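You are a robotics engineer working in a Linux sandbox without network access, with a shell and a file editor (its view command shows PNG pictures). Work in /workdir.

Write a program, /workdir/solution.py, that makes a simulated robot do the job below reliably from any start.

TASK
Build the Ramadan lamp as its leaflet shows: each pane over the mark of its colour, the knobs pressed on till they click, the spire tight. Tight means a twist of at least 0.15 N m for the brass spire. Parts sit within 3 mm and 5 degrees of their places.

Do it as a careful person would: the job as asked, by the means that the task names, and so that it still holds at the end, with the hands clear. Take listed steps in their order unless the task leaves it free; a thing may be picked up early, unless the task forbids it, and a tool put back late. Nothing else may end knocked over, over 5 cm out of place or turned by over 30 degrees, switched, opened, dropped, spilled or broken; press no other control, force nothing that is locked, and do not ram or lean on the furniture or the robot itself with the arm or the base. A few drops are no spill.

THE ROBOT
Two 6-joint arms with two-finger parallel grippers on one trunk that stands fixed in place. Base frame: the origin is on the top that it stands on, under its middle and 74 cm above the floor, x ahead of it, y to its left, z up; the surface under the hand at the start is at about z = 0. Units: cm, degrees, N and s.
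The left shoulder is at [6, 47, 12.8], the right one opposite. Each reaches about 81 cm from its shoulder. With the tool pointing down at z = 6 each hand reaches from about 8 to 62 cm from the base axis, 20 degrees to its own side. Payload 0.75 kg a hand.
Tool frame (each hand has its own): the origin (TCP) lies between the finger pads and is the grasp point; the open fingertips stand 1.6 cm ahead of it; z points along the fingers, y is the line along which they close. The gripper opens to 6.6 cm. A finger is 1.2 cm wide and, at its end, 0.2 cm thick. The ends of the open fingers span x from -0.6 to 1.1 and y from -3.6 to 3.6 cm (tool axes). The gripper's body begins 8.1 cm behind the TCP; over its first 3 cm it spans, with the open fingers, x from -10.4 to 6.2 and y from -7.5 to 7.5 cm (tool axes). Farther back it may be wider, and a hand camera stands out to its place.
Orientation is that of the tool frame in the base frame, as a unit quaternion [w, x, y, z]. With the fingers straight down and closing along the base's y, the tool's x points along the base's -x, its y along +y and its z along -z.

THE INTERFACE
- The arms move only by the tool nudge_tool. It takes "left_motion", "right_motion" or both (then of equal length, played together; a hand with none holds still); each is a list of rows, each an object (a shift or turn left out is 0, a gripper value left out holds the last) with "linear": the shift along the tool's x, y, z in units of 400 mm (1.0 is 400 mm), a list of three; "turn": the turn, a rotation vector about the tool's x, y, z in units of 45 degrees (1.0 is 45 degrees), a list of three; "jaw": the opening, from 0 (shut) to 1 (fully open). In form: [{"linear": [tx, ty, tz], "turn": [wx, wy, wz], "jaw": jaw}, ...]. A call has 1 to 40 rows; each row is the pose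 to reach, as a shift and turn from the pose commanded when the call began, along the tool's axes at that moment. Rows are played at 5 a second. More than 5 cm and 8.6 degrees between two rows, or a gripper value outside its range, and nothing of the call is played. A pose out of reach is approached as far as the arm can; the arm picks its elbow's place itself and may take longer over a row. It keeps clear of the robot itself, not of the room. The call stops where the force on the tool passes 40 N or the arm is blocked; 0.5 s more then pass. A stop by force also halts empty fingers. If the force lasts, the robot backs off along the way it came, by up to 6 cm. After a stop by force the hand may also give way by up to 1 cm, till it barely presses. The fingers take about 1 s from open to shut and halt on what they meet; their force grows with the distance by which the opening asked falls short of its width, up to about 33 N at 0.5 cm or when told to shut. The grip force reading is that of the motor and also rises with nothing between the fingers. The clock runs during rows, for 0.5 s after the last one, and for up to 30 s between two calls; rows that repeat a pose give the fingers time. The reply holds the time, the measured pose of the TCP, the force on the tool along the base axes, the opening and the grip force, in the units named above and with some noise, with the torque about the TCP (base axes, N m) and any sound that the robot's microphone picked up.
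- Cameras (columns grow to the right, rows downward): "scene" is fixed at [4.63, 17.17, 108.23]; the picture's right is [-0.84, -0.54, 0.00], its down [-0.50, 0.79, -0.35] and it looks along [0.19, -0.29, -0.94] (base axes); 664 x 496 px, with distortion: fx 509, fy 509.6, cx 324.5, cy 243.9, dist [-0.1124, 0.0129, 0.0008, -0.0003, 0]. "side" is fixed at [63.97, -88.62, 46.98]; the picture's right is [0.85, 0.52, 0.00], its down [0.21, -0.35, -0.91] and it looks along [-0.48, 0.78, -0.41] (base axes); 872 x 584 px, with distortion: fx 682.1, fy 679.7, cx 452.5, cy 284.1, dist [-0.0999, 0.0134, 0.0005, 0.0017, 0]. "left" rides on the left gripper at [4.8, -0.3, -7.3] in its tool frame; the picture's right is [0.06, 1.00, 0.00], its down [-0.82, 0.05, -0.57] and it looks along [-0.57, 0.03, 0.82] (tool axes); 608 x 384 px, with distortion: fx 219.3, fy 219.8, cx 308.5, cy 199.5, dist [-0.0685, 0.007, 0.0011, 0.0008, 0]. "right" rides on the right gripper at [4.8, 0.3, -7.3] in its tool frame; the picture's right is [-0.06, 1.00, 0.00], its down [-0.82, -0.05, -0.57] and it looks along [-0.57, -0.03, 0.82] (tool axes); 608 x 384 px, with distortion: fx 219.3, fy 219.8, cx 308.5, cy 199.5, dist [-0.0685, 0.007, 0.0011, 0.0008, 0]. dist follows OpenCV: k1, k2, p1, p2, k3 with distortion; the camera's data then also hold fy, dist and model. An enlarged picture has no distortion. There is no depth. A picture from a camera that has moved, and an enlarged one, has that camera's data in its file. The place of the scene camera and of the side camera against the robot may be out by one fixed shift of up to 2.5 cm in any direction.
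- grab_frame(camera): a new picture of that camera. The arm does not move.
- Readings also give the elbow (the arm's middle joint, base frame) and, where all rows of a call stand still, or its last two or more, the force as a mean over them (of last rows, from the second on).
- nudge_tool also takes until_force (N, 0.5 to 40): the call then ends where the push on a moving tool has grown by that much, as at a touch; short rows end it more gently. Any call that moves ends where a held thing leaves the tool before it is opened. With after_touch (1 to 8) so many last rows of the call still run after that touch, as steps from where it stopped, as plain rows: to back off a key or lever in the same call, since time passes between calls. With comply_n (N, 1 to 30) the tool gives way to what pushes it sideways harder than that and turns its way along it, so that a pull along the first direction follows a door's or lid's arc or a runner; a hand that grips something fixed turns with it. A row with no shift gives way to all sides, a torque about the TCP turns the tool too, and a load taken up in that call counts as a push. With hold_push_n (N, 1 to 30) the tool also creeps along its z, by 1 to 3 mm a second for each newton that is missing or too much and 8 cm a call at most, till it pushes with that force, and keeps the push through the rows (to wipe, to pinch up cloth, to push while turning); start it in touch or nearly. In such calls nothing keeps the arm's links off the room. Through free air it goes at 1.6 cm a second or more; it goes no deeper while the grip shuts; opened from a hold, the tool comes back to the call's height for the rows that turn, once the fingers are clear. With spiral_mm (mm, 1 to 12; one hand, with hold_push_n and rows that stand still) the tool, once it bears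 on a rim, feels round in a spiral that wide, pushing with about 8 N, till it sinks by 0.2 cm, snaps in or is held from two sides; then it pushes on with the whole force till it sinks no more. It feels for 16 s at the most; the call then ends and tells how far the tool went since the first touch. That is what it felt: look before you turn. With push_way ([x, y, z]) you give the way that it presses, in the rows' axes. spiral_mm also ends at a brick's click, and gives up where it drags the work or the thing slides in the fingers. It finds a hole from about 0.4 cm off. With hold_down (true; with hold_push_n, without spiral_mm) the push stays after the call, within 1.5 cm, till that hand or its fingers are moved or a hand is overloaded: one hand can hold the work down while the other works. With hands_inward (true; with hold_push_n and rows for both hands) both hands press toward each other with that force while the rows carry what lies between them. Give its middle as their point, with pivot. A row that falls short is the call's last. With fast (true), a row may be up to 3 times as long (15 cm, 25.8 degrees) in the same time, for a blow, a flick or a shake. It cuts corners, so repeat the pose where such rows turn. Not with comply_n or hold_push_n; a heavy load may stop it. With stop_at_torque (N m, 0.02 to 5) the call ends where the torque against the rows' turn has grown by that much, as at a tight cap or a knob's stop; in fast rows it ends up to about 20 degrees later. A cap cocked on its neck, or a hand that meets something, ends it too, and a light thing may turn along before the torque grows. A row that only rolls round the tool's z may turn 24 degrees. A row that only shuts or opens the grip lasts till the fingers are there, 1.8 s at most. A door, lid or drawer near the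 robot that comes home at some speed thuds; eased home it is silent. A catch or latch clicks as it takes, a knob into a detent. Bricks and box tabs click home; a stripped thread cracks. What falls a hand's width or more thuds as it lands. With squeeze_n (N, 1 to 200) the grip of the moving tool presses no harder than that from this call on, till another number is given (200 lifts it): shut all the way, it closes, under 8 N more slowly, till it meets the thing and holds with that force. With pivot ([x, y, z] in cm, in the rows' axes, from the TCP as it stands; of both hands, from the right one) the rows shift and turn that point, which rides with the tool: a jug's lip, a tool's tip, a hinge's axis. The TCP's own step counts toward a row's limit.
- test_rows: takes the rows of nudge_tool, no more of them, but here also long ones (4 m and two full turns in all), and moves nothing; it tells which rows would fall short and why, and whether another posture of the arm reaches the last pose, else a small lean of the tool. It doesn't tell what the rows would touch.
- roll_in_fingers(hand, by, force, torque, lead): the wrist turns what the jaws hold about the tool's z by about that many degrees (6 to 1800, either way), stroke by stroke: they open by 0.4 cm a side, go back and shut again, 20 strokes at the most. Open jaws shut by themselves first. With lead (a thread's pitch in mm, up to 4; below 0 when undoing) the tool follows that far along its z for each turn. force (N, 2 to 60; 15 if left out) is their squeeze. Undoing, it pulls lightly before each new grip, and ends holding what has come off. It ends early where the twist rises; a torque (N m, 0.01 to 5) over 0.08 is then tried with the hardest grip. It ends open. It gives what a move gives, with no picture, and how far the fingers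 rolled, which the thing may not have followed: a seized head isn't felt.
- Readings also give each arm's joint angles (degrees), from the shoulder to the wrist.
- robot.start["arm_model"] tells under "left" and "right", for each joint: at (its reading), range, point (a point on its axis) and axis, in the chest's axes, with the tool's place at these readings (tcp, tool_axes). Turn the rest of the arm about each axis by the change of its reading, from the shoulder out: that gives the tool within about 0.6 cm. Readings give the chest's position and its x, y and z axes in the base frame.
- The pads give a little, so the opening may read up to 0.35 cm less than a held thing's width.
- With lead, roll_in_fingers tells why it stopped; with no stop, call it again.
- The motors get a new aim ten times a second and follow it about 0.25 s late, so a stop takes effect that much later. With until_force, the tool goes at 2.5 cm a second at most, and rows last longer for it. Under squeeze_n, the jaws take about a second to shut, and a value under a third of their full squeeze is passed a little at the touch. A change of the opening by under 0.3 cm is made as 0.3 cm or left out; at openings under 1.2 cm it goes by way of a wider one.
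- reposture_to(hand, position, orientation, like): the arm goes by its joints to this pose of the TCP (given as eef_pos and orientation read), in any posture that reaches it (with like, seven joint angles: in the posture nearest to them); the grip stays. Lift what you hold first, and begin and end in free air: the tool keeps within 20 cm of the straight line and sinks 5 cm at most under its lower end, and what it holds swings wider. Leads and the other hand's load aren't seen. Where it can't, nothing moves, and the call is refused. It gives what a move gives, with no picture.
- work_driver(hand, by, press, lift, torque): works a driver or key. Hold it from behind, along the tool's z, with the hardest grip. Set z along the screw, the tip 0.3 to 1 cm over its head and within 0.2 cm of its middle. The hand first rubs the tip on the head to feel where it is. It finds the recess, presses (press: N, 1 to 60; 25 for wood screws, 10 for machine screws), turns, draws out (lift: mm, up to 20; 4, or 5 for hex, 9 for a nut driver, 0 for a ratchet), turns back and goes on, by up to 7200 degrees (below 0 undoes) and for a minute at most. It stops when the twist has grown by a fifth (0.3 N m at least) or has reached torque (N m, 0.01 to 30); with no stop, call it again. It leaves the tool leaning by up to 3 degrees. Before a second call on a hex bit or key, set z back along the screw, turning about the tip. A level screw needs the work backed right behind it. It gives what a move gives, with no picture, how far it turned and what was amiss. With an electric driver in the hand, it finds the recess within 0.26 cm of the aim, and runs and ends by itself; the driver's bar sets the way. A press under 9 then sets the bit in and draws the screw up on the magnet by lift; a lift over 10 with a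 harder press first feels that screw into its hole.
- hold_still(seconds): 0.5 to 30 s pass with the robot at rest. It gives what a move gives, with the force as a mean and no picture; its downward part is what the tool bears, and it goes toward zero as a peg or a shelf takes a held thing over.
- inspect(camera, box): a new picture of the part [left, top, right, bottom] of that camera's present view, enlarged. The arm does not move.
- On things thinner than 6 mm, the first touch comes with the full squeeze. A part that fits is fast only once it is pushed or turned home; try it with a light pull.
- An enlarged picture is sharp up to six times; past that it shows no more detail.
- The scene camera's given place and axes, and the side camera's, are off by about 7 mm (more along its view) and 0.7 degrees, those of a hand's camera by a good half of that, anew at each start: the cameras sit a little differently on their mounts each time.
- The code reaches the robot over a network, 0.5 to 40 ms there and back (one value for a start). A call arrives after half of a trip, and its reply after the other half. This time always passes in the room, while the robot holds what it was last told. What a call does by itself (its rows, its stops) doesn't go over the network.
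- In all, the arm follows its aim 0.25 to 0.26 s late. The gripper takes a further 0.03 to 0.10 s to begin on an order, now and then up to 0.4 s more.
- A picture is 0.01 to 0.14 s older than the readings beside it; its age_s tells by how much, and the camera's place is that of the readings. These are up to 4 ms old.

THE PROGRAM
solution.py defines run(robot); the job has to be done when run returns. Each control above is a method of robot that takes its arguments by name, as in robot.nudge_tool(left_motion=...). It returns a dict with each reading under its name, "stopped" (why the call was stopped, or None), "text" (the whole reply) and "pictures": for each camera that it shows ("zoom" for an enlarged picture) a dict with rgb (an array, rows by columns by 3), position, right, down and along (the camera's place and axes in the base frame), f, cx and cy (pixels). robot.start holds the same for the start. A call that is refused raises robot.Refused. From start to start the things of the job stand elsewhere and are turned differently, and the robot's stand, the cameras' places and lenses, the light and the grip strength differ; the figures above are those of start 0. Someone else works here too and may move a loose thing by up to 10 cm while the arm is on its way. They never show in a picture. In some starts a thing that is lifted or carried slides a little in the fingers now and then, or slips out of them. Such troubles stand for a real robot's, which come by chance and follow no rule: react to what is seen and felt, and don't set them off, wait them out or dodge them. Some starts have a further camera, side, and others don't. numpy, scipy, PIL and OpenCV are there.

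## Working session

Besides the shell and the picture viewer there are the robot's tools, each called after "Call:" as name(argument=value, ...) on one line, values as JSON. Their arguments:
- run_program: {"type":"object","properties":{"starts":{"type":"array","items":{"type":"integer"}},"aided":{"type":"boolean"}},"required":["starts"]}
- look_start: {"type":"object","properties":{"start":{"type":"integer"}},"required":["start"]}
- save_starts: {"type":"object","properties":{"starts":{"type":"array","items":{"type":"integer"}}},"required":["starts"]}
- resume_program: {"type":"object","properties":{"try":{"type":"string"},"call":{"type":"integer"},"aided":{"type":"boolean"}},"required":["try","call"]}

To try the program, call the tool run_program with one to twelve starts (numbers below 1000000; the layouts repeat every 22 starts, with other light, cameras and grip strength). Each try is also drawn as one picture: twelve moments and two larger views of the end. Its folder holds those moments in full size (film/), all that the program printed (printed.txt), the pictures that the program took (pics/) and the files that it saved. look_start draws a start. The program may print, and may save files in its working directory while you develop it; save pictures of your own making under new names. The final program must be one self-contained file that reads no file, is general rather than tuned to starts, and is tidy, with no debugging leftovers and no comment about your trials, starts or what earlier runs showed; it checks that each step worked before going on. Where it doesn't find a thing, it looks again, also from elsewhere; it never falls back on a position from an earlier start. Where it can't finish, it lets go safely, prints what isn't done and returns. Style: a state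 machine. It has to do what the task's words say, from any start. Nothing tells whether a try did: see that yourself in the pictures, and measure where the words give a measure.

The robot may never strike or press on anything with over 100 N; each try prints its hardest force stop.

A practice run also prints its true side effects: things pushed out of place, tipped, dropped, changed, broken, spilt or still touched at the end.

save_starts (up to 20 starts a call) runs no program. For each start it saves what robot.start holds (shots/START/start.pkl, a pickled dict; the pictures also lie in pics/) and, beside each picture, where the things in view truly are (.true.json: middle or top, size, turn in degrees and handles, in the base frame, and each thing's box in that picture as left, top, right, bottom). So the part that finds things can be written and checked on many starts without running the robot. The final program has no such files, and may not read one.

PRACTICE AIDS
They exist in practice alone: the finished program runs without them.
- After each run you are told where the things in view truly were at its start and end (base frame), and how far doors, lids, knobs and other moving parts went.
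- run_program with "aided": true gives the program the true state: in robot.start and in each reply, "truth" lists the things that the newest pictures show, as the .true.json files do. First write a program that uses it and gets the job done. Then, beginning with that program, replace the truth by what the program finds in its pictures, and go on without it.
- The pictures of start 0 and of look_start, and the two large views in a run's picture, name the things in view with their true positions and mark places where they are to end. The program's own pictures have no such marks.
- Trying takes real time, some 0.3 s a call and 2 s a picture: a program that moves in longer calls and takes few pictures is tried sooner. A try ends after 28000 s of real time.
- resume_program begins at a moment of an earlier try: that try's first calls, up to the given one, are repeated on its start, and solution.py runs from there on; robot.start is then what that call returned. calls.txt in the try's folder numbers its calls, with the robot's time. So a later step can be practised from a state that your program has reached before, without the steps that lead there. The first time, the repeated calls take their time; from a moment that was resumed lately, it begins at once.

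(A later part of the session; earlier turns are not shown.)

```bash
cd /workdir/src; cat i_skills.py
```

```text
from h_plan import *

# ------------------------------------------------------------------------------- handling the parts

RESTING = np.array([0.15, 0.15, 0.03, 1.0, 1.0, 3.0])  # doubts in cm and degrees: about a thing that rests,
IN_FINGERS = np.array([0.3, 0.08, 0.3, 0.8, 4.0, 1.0])  # about a thing in the fingers, along the tool's axes,
ARM_DOUBT = np.array([0.12, 0.12, 0.12, 0.25, 0.25, 0.3])  # and about where a calibrated arm is
PITCH, TIGHT = 0.1, 0.15  # of the spire's thread, in cm and N m
SLIDE = [1.5, 0.2, 1.5, 0, 30, 0]  # how far a part is looked for that may have slid in the fingers


class Lost(Setback):
    """A thing is not where it was believed to be."""

    def __init__(self, thing):
        super().__init__(f"the {thing.kind.name} is not where it was")
        self.thing = thing


def locate(bench, arm, thing, doubt, afresh=False):
    """Measures a resting thing with the arm's camera from where that is; gives how far its pose has changed."""
    shape, before = thing.kind.shape, thing.pose
    view = photograph(arm, thing.middle, shape.radius + 1.5 + doubt)
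    others = bench.bodies(thing)
    pose, fits = recognise(thing, [view], others, doubt, afresh)
    sighting, leeway = Sighting(view, shape, pose, others), min(0.15 * shape.radius, 0.9)
    if shape is not PANE:  # seen from above, its edges are too like those of the rack
        search_edges([sighting], shift(*carry(pose, shape.middle)), RESTING, [leeway, leeway, 0, 0, 0, 8], 3)
    pose, share = sighting.pose, sighting.agreeing
    note("locate", thing.kind.name, round(fits, 2), round(share, 2), carry(pose, shape.middle), round(lean(pose)), view=view, bodies=[(shape, pose)])
    if fits < (0.3 if shape is PANE else 0.55):
        raise Lost(thing)
    thing.pose = pose
    bench.set_down(thing)
    return norm(thing.middle - carry(before, shape.middle))


def examine(bench, thing):
    """A close look at a thing from above, to see where and how it lies."""
    arm = min(bench.arms, key=lambda arm: norm(arm.shoulder[:3, 3] - thing.middle))
    bench.take_over(arm)
    bench.face(arm, thing, thing.kind.shape.radius + np.array([14, 18, 24]), [0, 12, 25, 40], lambda ways: 4 * ways[:, 2])
    locate(bench, arm, thing, 0.8, afresh=thing.kind.shape.radius < 3)


def sight(bench, arms, thing, seat, axes, doubt, limits):
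    """Measures a part and the lamp at its seat together, with the arms' cameras and in the first arm's reckoning.

    Gives the poses of the part and of the seat, and the share of the part's edges that the pictures bear out.
    """
    shape, base, hands = thing.kind.shape, bench.the(seat.base), bench.left.bodies + bench.right.bodies
    focus = (carry(bench.pose_of(seat), (0, 0, seat.entry)) + 2 * thing.middle) / 3
    of_part, of_base = [], []
    for arm, apart in zip(arms, ((), (2,))):
        close = photograph(arm, *((thing.middle, shape.radius + 1) if shape.radius > 3 else (focus, 3.4)))
        wide = photograph(arm, (base.middle + focus) / 2, base.kind.shape.radius + 1)
        of_part.append(Sighting(close, shape, thing.pose, bench.bodies(thing) + hands, (0, *apart)))
        of_base += [Sighting(view, *base.body, bench.bodies(base) + hands, (1, *apart)) for view in (close, wide)]
    doubts = [(axes, doubt), (shift(*focus), 1.5 * ARM_DOUBT), (shift(*focus), ARM_DOUBT)]
    search_edges(of_base, base.pose, 1.5 * ARM_DOUBT, [1.5, 1.5, 0, 0, 0, 12], 2)
    match_together(of_base, doubts, (0.2, *FINE))
    of_part[-1].pose = of_base[-1].pose @ inv(of_base[0].pose) @ thing.pose
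    search_edges(of_part, axes, doubt, limits)
    match_together(of_part + of_base, doubts, FINE)
    note("sight", thing.kind.name, six_of(inv(axes) @ of_part[0].pose @ inv(thing.pose) @ axes), "base", carry(of_base[0].pose @ inv(base.pose), focus) - focus,
         carry(of_base[-1].pose @ inv(of_base[0].pose), focus) - focus, " ".join("%.2f/%d" % (s.agreeing, s.points) for s in of_part + of_base), sightings=of_part + of_base)
    if agreeing(of_base) < 0.45 and sum(sighting.points for sighting in of_base) > 100:
        raise Lost(base)
    poses = of_part[0].pose, of_base[0].pose @ seat.place
    if norm(carry(of_base[0].pose @ inv(base.pose), focus) - focus) > 0.35 and agreeing(of_base) > 0.65:
        bench.move_lamp(shift(*(of_base[0].pose - base.pose)[:2, 3]) @ bench.the(frame).pose)
    return *poses, agreeing(of_part)


def faces(arm, thing):
    """Whether a thing lies in the part of the camera's picture above the fingers."""
    x, y, z = carry(inv(arm.tool @ arm.eye), thing.middle)
    return 5 < z < 45 and abs(x) < z and -0.8 * z < y < 0.3 * z


def watch(bench, arm, thing, seat):
    """Brings the other camera to where it sees this arm's part, and the seat, from the side."""
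    other, across = bench.other(arm), arm.tool[:3, 1]
    bench.back_out(other)
    other.set_jaw(JAW)
    bench.face(other, thing, thing.kind.shape.radius + np.array([15, 20, 26, 33]), [50, 65, 80],
               lambda ways: np.minimum(abs(ways @ across), 0.8) - ways[:, 2], np.linspace(-seat.hover, 3, 4))


def close_in(bench, move):
    """Brings the open hand before a grip and has a last look; gives the grip's pose and the side from which it is taken."""
    arm, thing, grip = move.arm, move.thing, move.grip
    bench.take_over(arm, grip.opening)
    pose = thing.pose @ move.twin
    way = away(pose @ grip.pose)
    bench.come_to(arm, pose @ grip.pose, way, LOOK)
    if thing in bench.lamp:
        pose, move.place, _ = sight(bench, [arm], thing, move.seat, thing.pose, RESTING, [0.5, 0.5, 0, 0, 0, 0])
    elif locate(bench, arm, thing, 0.4) > 0.8:
        raise Setback(f"the {thing.kind.name} has shifted")
    else:
        pose = thing.rest = thing.pose
    return pose @ move.twin @ grip.pose, way


def grasp(bench, move):
    """Shuts the fingers on a part that lies on the table or sits on its seat."""
    arm, thing, grip = move.arm, move.thing, move.grip
    tool, way = close_in(bench, move)
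    reach = 0.8 + min(carry(thing.pose, thing.kind.shape.corners)[:, 2].max() - carry(tool, PAD)[2], 2.2)
    arm.step_to(shift(*way * (reach + 0.6)) @ tool, 1.2)
    left = arm.feed(tool, way, step=0.3, push=0.6)
    arm.ease(way)
    note("at grip", round(left, 2), arm.miss(tool, PAD), arm.force)
    if left > 0.3:
        raise Setback(f"the fingers do not get down beside the {thing.kind.name}")
    off = six_of(inv(arm.tool) @ tool)
    arm.set_jaw(0)
    note("width", arm.width)
    if not -0.45 < arm.width - grip.width < 0.25 or arm.width < 0.08:
        arm.set_jaw(grip.opening)
        raise Setback(f"the fingers have not got the {thing.kind.name}")
    arm.held, arm.grip = thing, motion(off * (1, 0, 1, 0, 1, 0)) @ inv(grip.pose)


def lift(bench, arm):
    arm.step_to(shift(z=1.5) @ arm.tool, 0.6)
    bench.back_out(arm)


def let_go(bench, arm, opening):
    arm.ease()
    thing, arm.held = arm.held, None
    thing.pose = arm.tool @ arm.grip
    arm.set_jaw(opening)
    arm.step_to(shift(z=1.2) @ arm.tool, 0.6)


def put_down(bench, move):
    arm = move.arm
    tool = move.goal @ inv(arm.grip)
    bench.park(bench.other(arm))
    bench.come_to(arm, tool, UP, 1.5)
    left = arm.feed(tool, step=0.2, push=0.4, beyond=1.2)
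    note("put", round(left, 2), arm.force)
    let_go(bench, arm, move.grip.opening)
    move.thing.pose = shift(*(move.thing.pose - move.goal)[:2, 3]) @ move.goal
    bench.back_out(arm)


def line_up(bench, move, arms):
    """Measures the held part against its seat; gives the pose of the tool at which it sits there."""
    arm, thing = move.arm, move.thing
    thing.pose = arm.tool @ arm.grip
    pose, place, seen = sight(bench, arms, thing, move.seat, arm.tool @ shift(*PAD - (0, 0, 0.6)), IN_FINGERS, SLIDE)
    if len(arms) > 1:
        if seen < 0.55:
            raise Setback(f"the {thing.kind.name} is not to be made out in the fingers")
        arm.grip = inv(arm.tool) @ pose
    move.place = place
    return place @ move.goal @ inv(arm.grip)


def feed_in(arm, seat, tool):
    """Lowers a part that is lined up into its guide and along that; gives how far it has stayed above its place."""
    foot = arm.grip[:3, 3]
    left = arm.feed(shift(z=seat.entry + 0.1) @ tool, point=foot, push=0.6)
    note("over", arm.miss(tool, foot), arm.force)
    if left < 0.5 and seat.kind is spire:
        arm.feed(tool, point=foot, step=0.1, steer=False, push=0.35)
    elif left < 0.5 and arm.feed(shift(z=max(seat.entry - 0.6, 0)) @ tool, point=foot, steer=False, push=0.7) < 0.25:
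        note("in", round(arm.lead, 2), arm.miss(tool, foot), arm.force)
        arm.feed(tool, point=foot, step=0.4, steer=False, push=0.6, beyond=0.4)
    note("home", round(arm.lead, 2), arm.miss(tool, foot), arm.force)
    arm.ease()
    return arm.miss(tool, foot)[2]


def insert(bench, move):
    """Lines the held part up over its seat and feeds it in, till both cameras show that it may be let go."""
    arm, thing, seat = move.arm, move.thing, move.seat
    arms, hover = [arm, bench.other(arm)], shift(z=seat.hover)
    goal = bench.pose_of(seat) @ move.goal
    bench.come_to(arm, goal @ inv(arm.grip), UP, max(seat.hover + 1.3, PIN_TOP + 1.5 - goal[2, 3]))
    arm.step_to(hover @ line_up(bench, move, [arm]), 1.0)
    thing.pose = arm.tool @ arm.grip
    watch(bench, arm, thing, seat)
    near_enough = 0.85 if seat.kind is spire else max(0.45, seat.entry / 4)
    fed = False
    for attempt in range(8):
        tool = line_up(bench, move, arms)
        off = inv(move.place) @ arm.tool @ arm.grip
        note("off", six_of(inv(move.goal) @ off))
        if fed and off[2, 3] < near_enough and norm(off[:2, 3]) < 0.45:
            return
        rise = seat.hover - carry(off, thing.kind.shape.corners)[:, 2].min()
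        if rise > 0.3:
            arm.step_to(shift(z=rise) @ arm.tool, 0.6)
        if attempt == 7 or not allowed(arm.solve(np.array([tool, hover @ tool]))).all():
            break
        arm.step_to(hover @ tool, 0.6)
        fed = lean(off) < 4 and feed_in(arm, seat, tool) < near_enough + 0.1
    raise Setback(f"the {thing.kind.name} does not go in")


def press(arm, point):
    """Presses a knob straight down, at a point in the tool's axes, till it clicks; gives whether it has."""
    slack, floor = arm.aim - arm.q, arm.tool[2, 3] - 0.8
    for _ in range(14):
        if arm.clicked or arm.force[2] > 31 or arm.tool[2, 3] < floor:
            break
        arm.bear_down(point, 3.5)
        note("press", round(arm.tool[2, 3] - floor, 2), arm.force, arm.width)
    arm.play([arm.q + slack])
    return arm.clicked


def press_on_cone(bench, move):
    """Presses a knob that is on its pin with the tips of the nearly shut fingers, which cannot slip there."""
    arm = move.arm
    tool, _ = close_in(bench, move)
    arm.clicked = False
    arm.set_jaw(move.grip.width)
    arm.step_to(shift(z=1.8) @ tool, 1.0)
    left = arm.feed(tool, step=0.2, push=0.5, beyond=0.3)
    note("on cone", round(left, 2), arm.miss(tool, PAD), arm.force)
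    arm.ease()
    clicked = left < 0.35 and press(arm, PAD)
    arm.set_jaw(move.grip.opening)
    bench.back_out(arm)
    if left >= 0.35:
        raise Setback("the fingers do not get onto the knob")
    return clicked


def roll_range(bench, arm):
    """The angles between which the last joint may turn where the hand is."""
    angles = fan(150, 15)
    q = np.c_[np.tile(arm.q[:5], (len(angles), 1)), angles]
    blocked = angles[gaps(arm, q, bench.obstacles(), arm.width)[1] < 0.5]
    return (blocked[blocked < arm.q[5]].max(initial=-165) + 15, blocked[blocked > arm.q[5]].min(initial=165) - 15)


def twist(arm, axis, end):
    """Turns the held spire about its rod till the last joint is at an angle; gives whether it is tight before that."""
    torques, ceiling, forward = [0] * 5, (arm.tool @ arm.grip)[2, 3], end > arm.q[5]
    while abs(end - arm.q[5]) > 7:
        pose = arm.tool @ arm.grip
        yaw = heading(pose[:3, 0]) - np.clip(end - arm.q[5], -13, 13)
        arm.step_to(shift(*axis, min(pose[2, 3], ceiling)) @ turn(Z, yaw) @ inv(arm.grip))
        torques.append(abs(arm.torque[2]))
        note("twist", "%.2f" % torques[-1], (arm.tool @ arm.grip)[:3, 3] - (*axis, 24), arm.width, round(arm.force[2]))
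        if forward and (torques[-1] > TIGHT + 0.12 and torques[-2] > TIGHT or min(torques[-5:]) > TIGHT + 0.05):
            return True
    return False


def screw(bench, move):
    """Turns the held spire down its thread, stroke by stroke; gives whether it has come tight."""
    arm, axis = move.arm, move.place[:2, 3]
    bench.park(bench.other(arm))
    first, last = roll_range(bench, arm)
    arm.bear_down(PAD, 4)
    twist(arm, axis, min(arm.q[5], max(first, last - 240)))
    height = min((arm.tool @ arm.grip - move.place)[2, 3], 0.5)
    for _ in range(14):
        if twist(arm, axis, last):
            note("tight")
            return True
        height = max(0, height - PITCH * (last - first) / 360)
        arm.set_jaw(4.8)
        arm.roll(first - arm.q[5])
        arm.grip = inv(move.grip.pose)
        arm.settle(shift(*axis, move.place[2, 3] + height) @ turn(Z, heading((arm.tool @ arm.grip)[:3, 0])) @ move.grip.pose, 0.08, PAD)
        arm.slacken()
        arm.set_jaw(0)
        if abs(arm.width - move.grip.width) > 0.45:
            raise Setback("the fingers have not got the spire")
        arm.bear_down(PAD, 3)
    return False


def sits(bench, seat, height):
    """Whether a part, as it was last measured, stands straight on its seat and less than a height above its place."""
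    off = inv(bench.pose_of(seat)) @ seat.thing.pose
    aside = off[1:2, 3] if seat.kind.shape is PANE else off[:2, 3]  # a pane's side edges are hidden in the grooves
    return norm(aside) < 0.25 and off[2, 3] < height and lean(off) < 4.5


def look_at_seat(bench, arm, seat):
    """Measures a part against its seat with both cameras, from new places if need be; gives whether it is there."""
    thing, other = seat.thing, bench.other(arm)
    for attempt in range(3):
        if attempt or not faces(other, thing):
            watch(bench, arm, thing, seat)
        if attempt or not faces(arm, thing):
            watch(bench, other, thing, seat)
        limits = [0.5, 0.5, 0.5 + attempt * seat.entry / 2, 6 * attempt, 6 * attempt, 0]
        pose, place, seen = sight(bench, [arm, other], thing, seat, thing.pose, RESTING * (1, 1, 5, 1, 1, 1), limits)
        note("seated", six_of(inv(place) @ pose), round(seen, 2))
        if seen > 0.55:
            thing.pose = bench.pose_of(seat) @ inv(place) @ pose
            return True
        bench.setbacks += 1
    return False


def pull_frame(bench, arm, grip, poses):
    """Slides the frame along the table by one post."""
    lamp = bench.the(frame)
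    bench.take_over(arm, 3.0)
    bench.come_to(arm, poses[0] @ grip, UP, 6)
    sighting = Sighting(photograph(arm, lamp.middle, 10), *lamp.body, bench.bodies(lamp))
    match_together([sighting], [(lamp.pose, 1.5 * ARM_DOUBT)])
    note("before pull", round(sighting.agreeing, 2))
    if sighting.agreeing < 0.55:
        raise Lost(lamp)
    arm.step_to(shift(z=3.8) @ poses[0] @ grip, 1.0)
    if arm.feed(poses[0] @ grip, step=0.5, push=0.6) > 0.5:
        raise Setback("the fingers do not get round the post")
    arm.set_jaw(0)
    note("post", arm.width)
    try:
        for pose in [*poses[2::2][:-1], poses[-1]]:
            arm.step_to(pose @ grip, 0.7)
            note("pull", arm.miss(pose @ grip, PAD), arm.force, arm.width)
    finally:
        pose = arm.tool @ inv(grip)
        bench.move_lamp(shift(*pose[:2, 3]) @ turn(Z, heading(pose[:3, 0])) @ inv(poses[0]) @ lamp.pose)
        arm.set_jaw(3.6)
    bench.back_out(arm)
```

```bash
cd /workdir/src; cat h_plan.py j_machine.py
```

```text
from g_survey import *

# -------------------------------------------------------------------------------- choosing grips

LOOK = 4.5  # how far from a grip the hand stops for a last look
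HOP = 5.0  # the cost of putting a part down and gripping it anew


def away(tool):
    """The direction from which the open hand comes to a grip."""
    return unit(UP - tool[..., :3, 2])


def lift_needed(thing, pose, obstacles):
    """How far a part has to be lifted from a pose to have room to travel."""
    lifts = np.arange(1, 22, 0.5)
    points = carry(shift(z=lifts) @ pose, thing.kind.shape.skin(1.0))
    return lifts[np.argmax((obstacles.gap(points) >= ROOM) & (points[..., 2].min(-1) >= 3))] + 0.3


def grip_costs(arm, kind, poses, lifts, obstacles, final=False):
    """The cost of each grip on a part at each of these poses, in each of the part's twin turns."""
    tools = poses[:, None, None] @ kind.twins @ np.array([grip.pose for grip in kind.grips])[:, None]
    costs = np.full(tools.shape[:3], np.inf)
    sound = (abs(tools[..., 2, 1]) < 0.12) & (tools[..., 2, 2] < 0.05) & (carry(tools, PAD)[..., 2] > 0)
    for number, grip in enumerate(kind.grips):
        which, twin = np.nonzero(sound[:, number] & (grip.final or not final))
        tool = tools[which, number, twin]
        stations = [tool, shift(*away(tool).T * LOOK) @ tool, shift(z=np.asarray(lifts)[which]) @ tool]
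        q = arm.solve(np.array(stations))
        keep = np.flatnonzero(allowed(q).all(0) & np.all(np.ptp(q, axis=0) < 60, -1))
        tips, body = gaps(arm, q[0, keep], obstacles, grip.opening)
        tips, body, keep = (values[(tips >= 0.05) & (body >= 0.8)] for values in (tips, body, keep))
        free = np.minimum(*gaps(arm, q[1, keep], obstacles, grip.opening)) >= 0.5
        margin = np.minimum(q[:, keep] - LOWEST, HIGHEST - q[:, keep]).min((0, 2), initial=99)
        cost = (grip.cost + ((180 - lean(tool[keep])) / 50) ** 2 + 3 * np.maximum(0.3 - tips, 0) + 0.7 * (MARGINS[-1] - body)
                + np.maximum(1 - margin / 15, 0) ** 2 + abs(q[0, keep, 5]) / 500
                + 1.5 * np.maximum(0.7 - off_turret(arm, tool[keep]), 0))
        costs[which[keep[free]], number, twin[keep[free]]] = cost[free]
    return costs


def free_spots(bench, thing, avoid=None):
    """Places on the table with the most room, at which a thing may be put down."""
    free = bench.table & (bench.ground == 0)
    for body in bench.bodies(thing):
        free &= ~footprint(*body, 0)
    room = cv2.distanceTransform((free if avoid is None else free & ~avoid).astype(np.uint8), cv2.DIST_L2, 5) * CELL
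    points = map_points()
    reach = np.min([norm(points - arm.shoulder[:2, 3]) for arm in bench.arms], 0)
    merit = np.where((room > thing.kind.shape.radius + 1.2) & (reach < 52) & (points[..., 0] > 4), np.minimum(room, 10), -99)
    merit -= 0.12 * norm(points - (24, 0))
    spots = []
    while merit.max() > -50 and len(spots) < 14:
        spots.append(points[np.unravel_index(merit.argmax(), CELLS)])
        merit[norm(points - spots[-1]) < 9] = -99
    return spots


@dataclass
class Move:
    """One grip on a thing: it is taken at one of its twin poses and let go at another pose."""
    arm: Arm
    thing: Thing
    grip: Grip
    twin: np.ndarray
    goal: np.ndarray  # in the axes of the seat, if there is one
    seat: Seat
    place: np.ndarray = None  # the seat's pose as this arm's camera saw it last


def plan(bench, thing, seats=(), avoid=None, begun=None):
    """The first move on the cheapest way to one of the seats or, with none given, to a spot off the mask avoid.

    A move that is begun goes on in the grip that the fingers have now.
    """
    kind, obstacles = thing.kind, bench.obstacles(thing)
    if begun:
        kind = replace(kind, grips=[replace(begun.grip, pose=inv(begun.arm.grip)), *kind.grips])

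    def costs_at(poses, final=False):
        lifts = [lift_needed(thing, pose, obstacles) for pose in poses]
        return np.array([grip_costs(arm, kind, np.array(poses), lifts, obstacles, final) for arm in bench.arms]).swapaxes(0, 1)

    def links(here, there):
        return (here.min(-1)[:, None] + there.min(-1)).min((2, 3))

    goals, start = [bench.pose_of(seat) for seat in seats], costs_at([thing.pose])
    start += bench.whims(start.shape[:3] + (1,))
    if begun:
        start[:] = np.inf
        start[0, bench.arms.index(begun.arm), 0, 0] = 0
    if not np.isfinite(start).any():
        raise Setback(f"there is no room to grip the {kind.name}")
    ends = costs_at(goals, True) if seats else start[:0]
    onward = np.zeros(len(seats))
    if links(start, ends).min(initial=np.inf) > HOP + 4:
        rests = [rest for rest in kind.rests if rest is kind.rests[0] or lean(rest.pose) < 1]
        stops = [shift(*spot) @ turn(Z, yaw) @ rest.pose for spot in free_spots(bench, thing, avoid)
                 for rest in rests for yaw in rest.few_yaws if kind.shape is not PANE]
        stops += [thing.rest] if begun and thing.rest is not None else []
        if stops:
            costs = costs_at(stops)
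            further = HOP + norm(np.array(stops)[:, :2, 3] - (24, 0)) / 25 + (links(costs, ends).min(1) if seats else 0)
            further = np.minimum(further, HOP + (links(costs, costs) + further).min(1))
            goals, ends, onward = goals + stops, np.concatenate([ends, costs]), np.concatenate([onward, further])
    ends += bench.whims(ends.shape)
    totals = start.min(-1) + ends.min(-1) + onward[:, None, None]
    if not np.isfinite(totals).any():
        raise Setback(f"there is no way to bring the {kind.name} to its place")
    goal, arm, grip = np.unravel_index(totals.argmin(), totals.shape)
    plan.cost = totals.min()
    first, last = kind.twins[start[0, arm, grip].argmin()], kind.twins[ends[goal, arm, grip].argmin()]
    goal, seat = (last, seats[goal]) if goal < len(seats) else (goals[goal] @ last, None)
    return Move(bench.arms[arm], thing, kind.grips[grip], first, goal, seat)


def plan_on_seat(bench, seat, choice):
    """The best of a choice of grips on a part that is on its seat."""
    thing, obstacles = seat.thing, bench.obstacles(seat.thing)
    costs = np.array([grip_costs(arm, replace(thing.kind, grips=choice), thing.pose[None], [seat.hover + 1.3], obstacles, True)[0]
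                      for arm in bench.arms])
    if not np.isfinite(costs).any():
        raise Setback(f"there is no room to get at the {thing.kind.name}")
    arm, grip, twin = np.unravel_index(np.argmin(costs + bench.whims(costs.shape)), costs.shape)
    twin = thing.kind.twins[twin]
    return Move(bench.arms[arm], thing, choice[grip], twin, twin, seat)


# -------------------------------------------------------------------------- a site for the frame

POST_GRIPS = [shift(6.32, 0, 11.2) @ turn(Z, side) @ turn(Y, 180) @ shift(-PAD[0]) for side in (90, -90)]


def trail(pose, bearing, length):
    """The poses of the frame as the post on its x axis is pulled along a straight line, for each cm."""
    steps = np.arange(length + 1)
    lag = 2 * np.degrees(np.arctan(np.tan(np.radians(bearing) / 2) * np.exp(-steps / PIN_CIRCLE)))
    return pose @ shift(PIN_CIRCLE) @ turn(Z, bearing) @ shift(steps) @ turn(Z, -lag) @ shift(-PIN_CIRCLE)


def site_faults(bench, places):
    """By how many cm places of the frame are too far from the arm that fetches the panes, and from the other arm."""
    panes = np.mean([thing.middle for thing in bench.loose if thing.kind.shape in (PANE, RACK)] or [UP], 0)
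    near, far = sorted((arm.shoulder[:2, 3] for arm in bench.arms), key=lambda shoulder: norm(shoulder - panes[:2]))
    return (np.maximum(norm(places - near) - 44.5, 0) + 0.5 * np.maximum(norm(places - far) - 56, 0)
            + np.maximum(14 - places[..., 0], 0))


def plan_pull(bench):
    """How best to draw the frame within reach: (arm, grip, its poses, the loose things in the way), or None."""
    lamp = bench.the(frame)
    if site_faults(bench, lamp.pose[:2, 3]) < 1.5:
        return None
    loose = [thing for thing in bench.loose if thing.kind in (candle, knob, spire, blue_bead, white_bead)]
    fixed = ~bench.table | (bench.ground > 0)
    for body in bench.bodies(*bench.lamp, *loose):
        fixed |= footprint(*body, 0)
    room = cv2.distanceTransform((~fixed).astype(np.uint8), cv2.DIST_L2, 5) * CELL
    rim = hexagon([(7.4, 0)])[0]
    rim = np.vstack([rim, (rim + np.roll(rim, 1, 0)) / 2])
    obstacles, options = bench.obstacles(*bench.lamp), []
    for corner, bearing in itertools.product(SIXFOLD, fan(60, 10)):
        poses = trail(lamp.pose @ corner, bearing, 30)
        spare = room[cells(carry(poses, rim))].min(1)
        local = np.array([carry(inv(poses), thing.middle)[:, :2] for thing in loose]).reshape(-1, len(poses), 2)
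        distance = (local @ SIXFOLD[:, :2, 1].T).max(-1) - 7.4 - np.reshape([min(t.kind.shape.radius, 2) for t in loose], (-1, 1))
        hit = np.logical_or.accumulate(distance < np.minimum(0.8, distance[:, :1] - 0.1), 1)
        cost = (site_faults(bench, poses[:, :2, 3]) + 1.2 * hit.sum(0) + 0.4 * np.sum((distance < 3) & ~hit, 0)
                + 0.04 * np.arange(len(poses)) + abs(bearing) / 60 + 0.3 * np.maximum(2.5 - spare, 0))
        cost[np.logical_or.accumulate(spare < min(1.0, spare[0] - 0.2))] = np.inf
        for arm, grip in itertools.product(bench.arms, POST_GRIPS):
            q = arm.solve(np.array([poses @ grip, shift(z=7) @ poses @ grip]))
            good = allowed(q).all(0) & (abs(np.diff(q[0, :, 5], prepend=q[0, 0, 5])) < 40) & np.isfinite(cost)
            good[good] = np.minimum(*gaps(arm, q[0, good], obstacles, 3)) > 0.7
            last = np.where(np.logical_and.accumulate(good), cost, np.inf).argmin()
            if last > 1:
                options.append((cost[last], arm, grip, poses[:last + 1], [t for t, h in zip(loose, hit[:, last]) if h]))
    best = min(options, key=lambda option: option[0], default=None)
    if best and site_faults(bench, best[3][-1, :2, 3]) < site_faults(bench, lamp.pose[:2, 3]) - 0.7:
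        return best[1:]
from i_skills import *

# ------------------------------------------------------------------------------- the state machine

PATIENCE = 16  # setbacks in a row before the job is given up


class Builder:
    """Each state is a method that does one step and gives the next state."""

    def __init__(self, robot):
        self.bench = Bench(robot)
        self.marks = None  # how red each side's mark is
        self.pulls = 3  # how often the frame may yet be pulled
        self.haul = None  # the arm, the grip and the frame's poses for the next pull
        self.task = None  # the part to fetch, its seats and a mask of the ground to keep off
        self.move = None
        self.trouble = None
        self.last_seen = None  # the place of the thing that was lost last

    def run(self, state, refusal):
        while state and self.bench.setbacks <= PATIENCE:
            note("state", state.__name__, machine=self)
            try:
                state = state()
            except (Setback, refusal) as trouble:
                note("SETBACK", trouble)
                self.trouble, state = trouble, self.recover
                self.bench.setbacks += 1
        self.finish()

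    def take_bearings(self):
        bench = self.bench
        views = bench.sweep()
        pose, close = calibrate(bench, spot_frame(views))
        for view in views + close:
            view.place()
        self.marks = read_marks(views + close, pose)
        reddest = np.sort(self.marks)
        if reddest[3] - reddest[2] < 0.3:
            raise Setback("the marks cannot be read")
        bench.things = [Thing(frame, pose)]
        take_stock(bench, views)
        bench.steps = seats_of_lamp([red_pane if mark >= reddest[3] else green_pane for mark in self.marks])
        bench.setbacks = 0
        note("stock", self.marks, [(kind.name, bench.lacks(kind)) for kind in KINDS if bench.lacks(kind)])
        return self.choose

    def choose(self):
        """Decides what comes next."""
        bench = self.bench
        if any(arm.held for arm in bench.arms):
            return self.reconsider
        pull = self.pulls and all(thing.kind is not collar for thing in bench.lamp) and plan_pull(bench)
        if pull:
            *self.haul, in_the_way = pull
            in_the_way = [thing for thing in in_the_way if thing.setbacks < 2]
            if not in_the_way:
                return self.pull
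            self.task = in_the_way[0], [], np.any([footprint(FRAME, pose, 3) for pose in self.haul[2][::2]], 0)
            return self.fetch
        self.pulls = 0
        seats = next(filter(None, ([seat for seat in step if not seat.done] for step in bench.steps)), None)
        if not seats:
            return None
        if any(seat.thing for seat in seats):
            return self.check
        loose = [thing for thing in bench.loose if any(seat.kind is thing.kind for seat in seats)]
        if not loose:
            return self.search
        thing = min(loose, key=lambda thing: thing.setbacks)
        self.task = thing, [seat for seat in seats if seat.kind is thing.kind], None
        return self.fetch

    def pull(self):
        self.pulls -= 1
        self.task = None
        pull_frame(self.bench, *self.haul)
        return self.find_lamp

    def find_lamp(self):
        """Measures the frame anew, first where it should be, then round that place."""
        bench, lamp = self.bench, self.bench.the(frame)
        arm = min(bench.arms, key=lambda arm: (arm.held is not None, norm(arm.tool[:3, 3] - lamp.middle)))
        bench.take_over(arm)
        bench.face(arm, lamp, [28, 34], [15, 30])
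        views, hidden = [photograph(arm, lamp.middle, 13)], [thing.body for thing in bench.lamp[1:]]
        sightings = [Sighting(views[0], *lamp.body, hidden)]
        search_edges(sightings, lamp.pose, ARM_DOUBT * 2, [2, 2, 0, 0, 0, 15], 3)
        pose = sightings[0].pose
        note("lamp", six_of(pose), round(agreeing(sightings), 2), sightings=sightings)
        if agreeing(sightings) < 0.6:
            bench.haze[footprint(*lamp.body, 10)] = max(thing.middle[2] + thing.kind.shape.radius for thing in bench.things)
            views += bench.sweep(places_round(lamp.middle, 10))
            poses = spot_frame(views) @ SIXFOLD
            turned = abs(wrap(heading(poses[:, :3, 0]) - heading(lamp.pose[:3, 0])))
            pose = poses[np.argmax([read_marks(views, pose) @ self.marks for pose in poses] - turned / 200)]
            bench.haze[:] = 0
        bench.move_lamp(pose)
        return self.choose

    def search(self):
        """Looks for what is missing: round the place where it was last, all over the table, and then on its seat."""
        bench, near = self.bench, self.last_seen is not None
        views = bench.sweep(places_round(self.last_seen, 9) if near else WHOLE_TABLE)
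        if not near:
            bench.things = [thing for thing in bench.things if thing in bench.lamp or thing.kind in FITTINGS]
        take_stock(bench, views)
        self.last_seen = None
        missing = [kind.name for kind in KINDS if kind not in FITTINGS and bench.lacks(kind)]
        note("searched", near, missing)
        if missing and near:
            return self.search
        bench.haze[:] = 0
        seat = self.move and self.move.seat
        if seat and not seat.thing and seat.kind.name in missing:
            seat.thing = self.move.thing = Thing(seat.kind, bench.pose_of(seat))
            bench.things.append(seat.thing)
        elif missing:
            raise Setback(f"the {missing[0]} is not to be found")
        return self.choose

    def fetch(self):
        examine(self.bench, self.task[0])
        self.move = plan(self.bench, *self.task)
        note("move", self.move.arm.side, round(180 - lean(self.move.thing.pose @ self.move.twin @ self.move.grip.pose)), round(180 - lean((self.bench.pose_of(self.move.seat) if self.move.seat else np.eye(4)) @ self.move.goal @ self.move.grip.pose)), "seat" if self.move.seat else self.move.goal[:3, 3])
        grasp(self.bench, self.move)
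        lift(self.bench, self.move.arm)
        return self.deliver

    def reconsider(self):
        """Finds a new goal for a part that is in the fingers after a setback; now and then that is the table."""
        thing, seats, avoid = self.task
        self.move = plan(self.bench, thing, seats if thing.setbacks % 3 else [], avoid, self.move)
        note("move on", self.move.seat is not None)
        return self.deliver

    def deliver(self):
        move = self.move
        if not move.seat:
            put_down(self.bench, move)
            return self.choose
        move.arm.clicked = False
        insert(self.bench, move)
        return self.fasten

    def regrip(self):
        """Takes hold of a part that is on its seat: to tighten it, or to take it off and try again."""
        bench, seat = self.bench, self.move.seat
        self.move = plan_on_seat(bench, seat, seat.kind.grips)
        grasp(bench, self.move)
        if seat.kind is spire and sits(bench, seat, 0.6):
            return self.fasten
        seat.thing = None
        lift(bench, self.move.arm)
        return self.deliver

    def fasten(self):
        """Presses a knob home or screws the spire tight, and lets the part go."""
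        bench, move = self.bench, self.move
        arm, seat = move.arm, move.seat
        seat.thing = move.thing
        seat.fast = press(arm, arm.grip[:3, 3]) if seat.kind is knob else screw(bench, move) if seat.kind is spire else True
        let_go(bench, arm, move.grip.opening)
        seat.thing.pose = bench.pose_of(seat)
        bench.back_out(arm)
        return self.check

    def press_home(self):
        """Presses a knob again that has not clicked. One that is all the way down cannot click any more."""
        bench, seat = self.bench, self.move.seat
        self.move = plan_on_seat(bench, seat, KNOB_PRESSES)
        seat.fast = press_on_cone(bench, self.move)
        seat.fast = seat.fast or look_at_seat(bench, self.move.arm, seat) and sits(bench, seat, 0.08)
        return self.check

    def check(self):
        bench, seat = self.bench, self.move.seat
        self.task = seat.thing, [seat], None
        if not look_at_seat(bench, self.move.arm, seat):
            thing, seat.thing = seat.thing, None
            raise Lost(thing)
        if seat.fast and sits(bench, seat, 0.25):
            seat.thing.pose, seat.done, bench.setbacks = bench.pose_of(seat), True, 0
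            return self.choose
        self.trouble = f"the {seat.kind.name} is not home"
        note("SETBACK", self.trouble)
        bench.setbacks += 1
        return self.press_home if seat.kind is knob and sits(bench, seat, 0.5) else self.regrip

    def recover(self):
        """Finds out where a setback has left things."""
        bench, lost = self.bench, getattr(self.trouble, "thing", None)
        if not bench.steps:
            return self.take_bearings
        for arm in bench.arms:
            arm.ease()
            if arm.held in bench.lamp:
                let_go(bench, arm, self.move.grip.opening)
                self.move.thing.pose = bench.pose_of(self.move.seat)
            elif arm.held and (isinstance(self.trouble, Dropped) or arm.width < 0.08):
                lost, arm.held = arm.held, None
                lost.pose = arm.tool @ arm.grip
        if self.task:
            self.task[0].setbacks += 1
        if lost in bench.lamp:
            self.pulls = 2
            return self.find_lamp
        if lost:
            bench.forget(lost)
            self.last_seen = lost.middle
            return self.search
        return self.choose

    def finish(self):
        """Puts down what is still held, takes the hands away and tells what is not done."""
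        bench = self.bench
        for arm in sorted(bench.arms, key=lambda arm: arm.held is None):
            for attempt in range(4):
                try:
                    if arm.held:
                        put_down(bench, replace(self.move, goal=arm.held.rest) if attempt > 1 and arm.held.rest is not None
                                 else plan(bench, arm.held, begun=self.move))
                    bench.park(arm)
                    break
                except (Setback, arm.robot.Refused) as trouble:
                    self.trouble = trouble
        left = [seat.kind.name for seat in bench.seats if not seat.done]
        if left or not bench.steps:
            print(f"Not done: {', '.join(left) or 'everything'} ({self.trouble}).")
        else:
            print("The lamp is built.")


def run(robot):
    builder = Builder(robot)
    builder.run(builder.take_bearings, robot.Refused)
```

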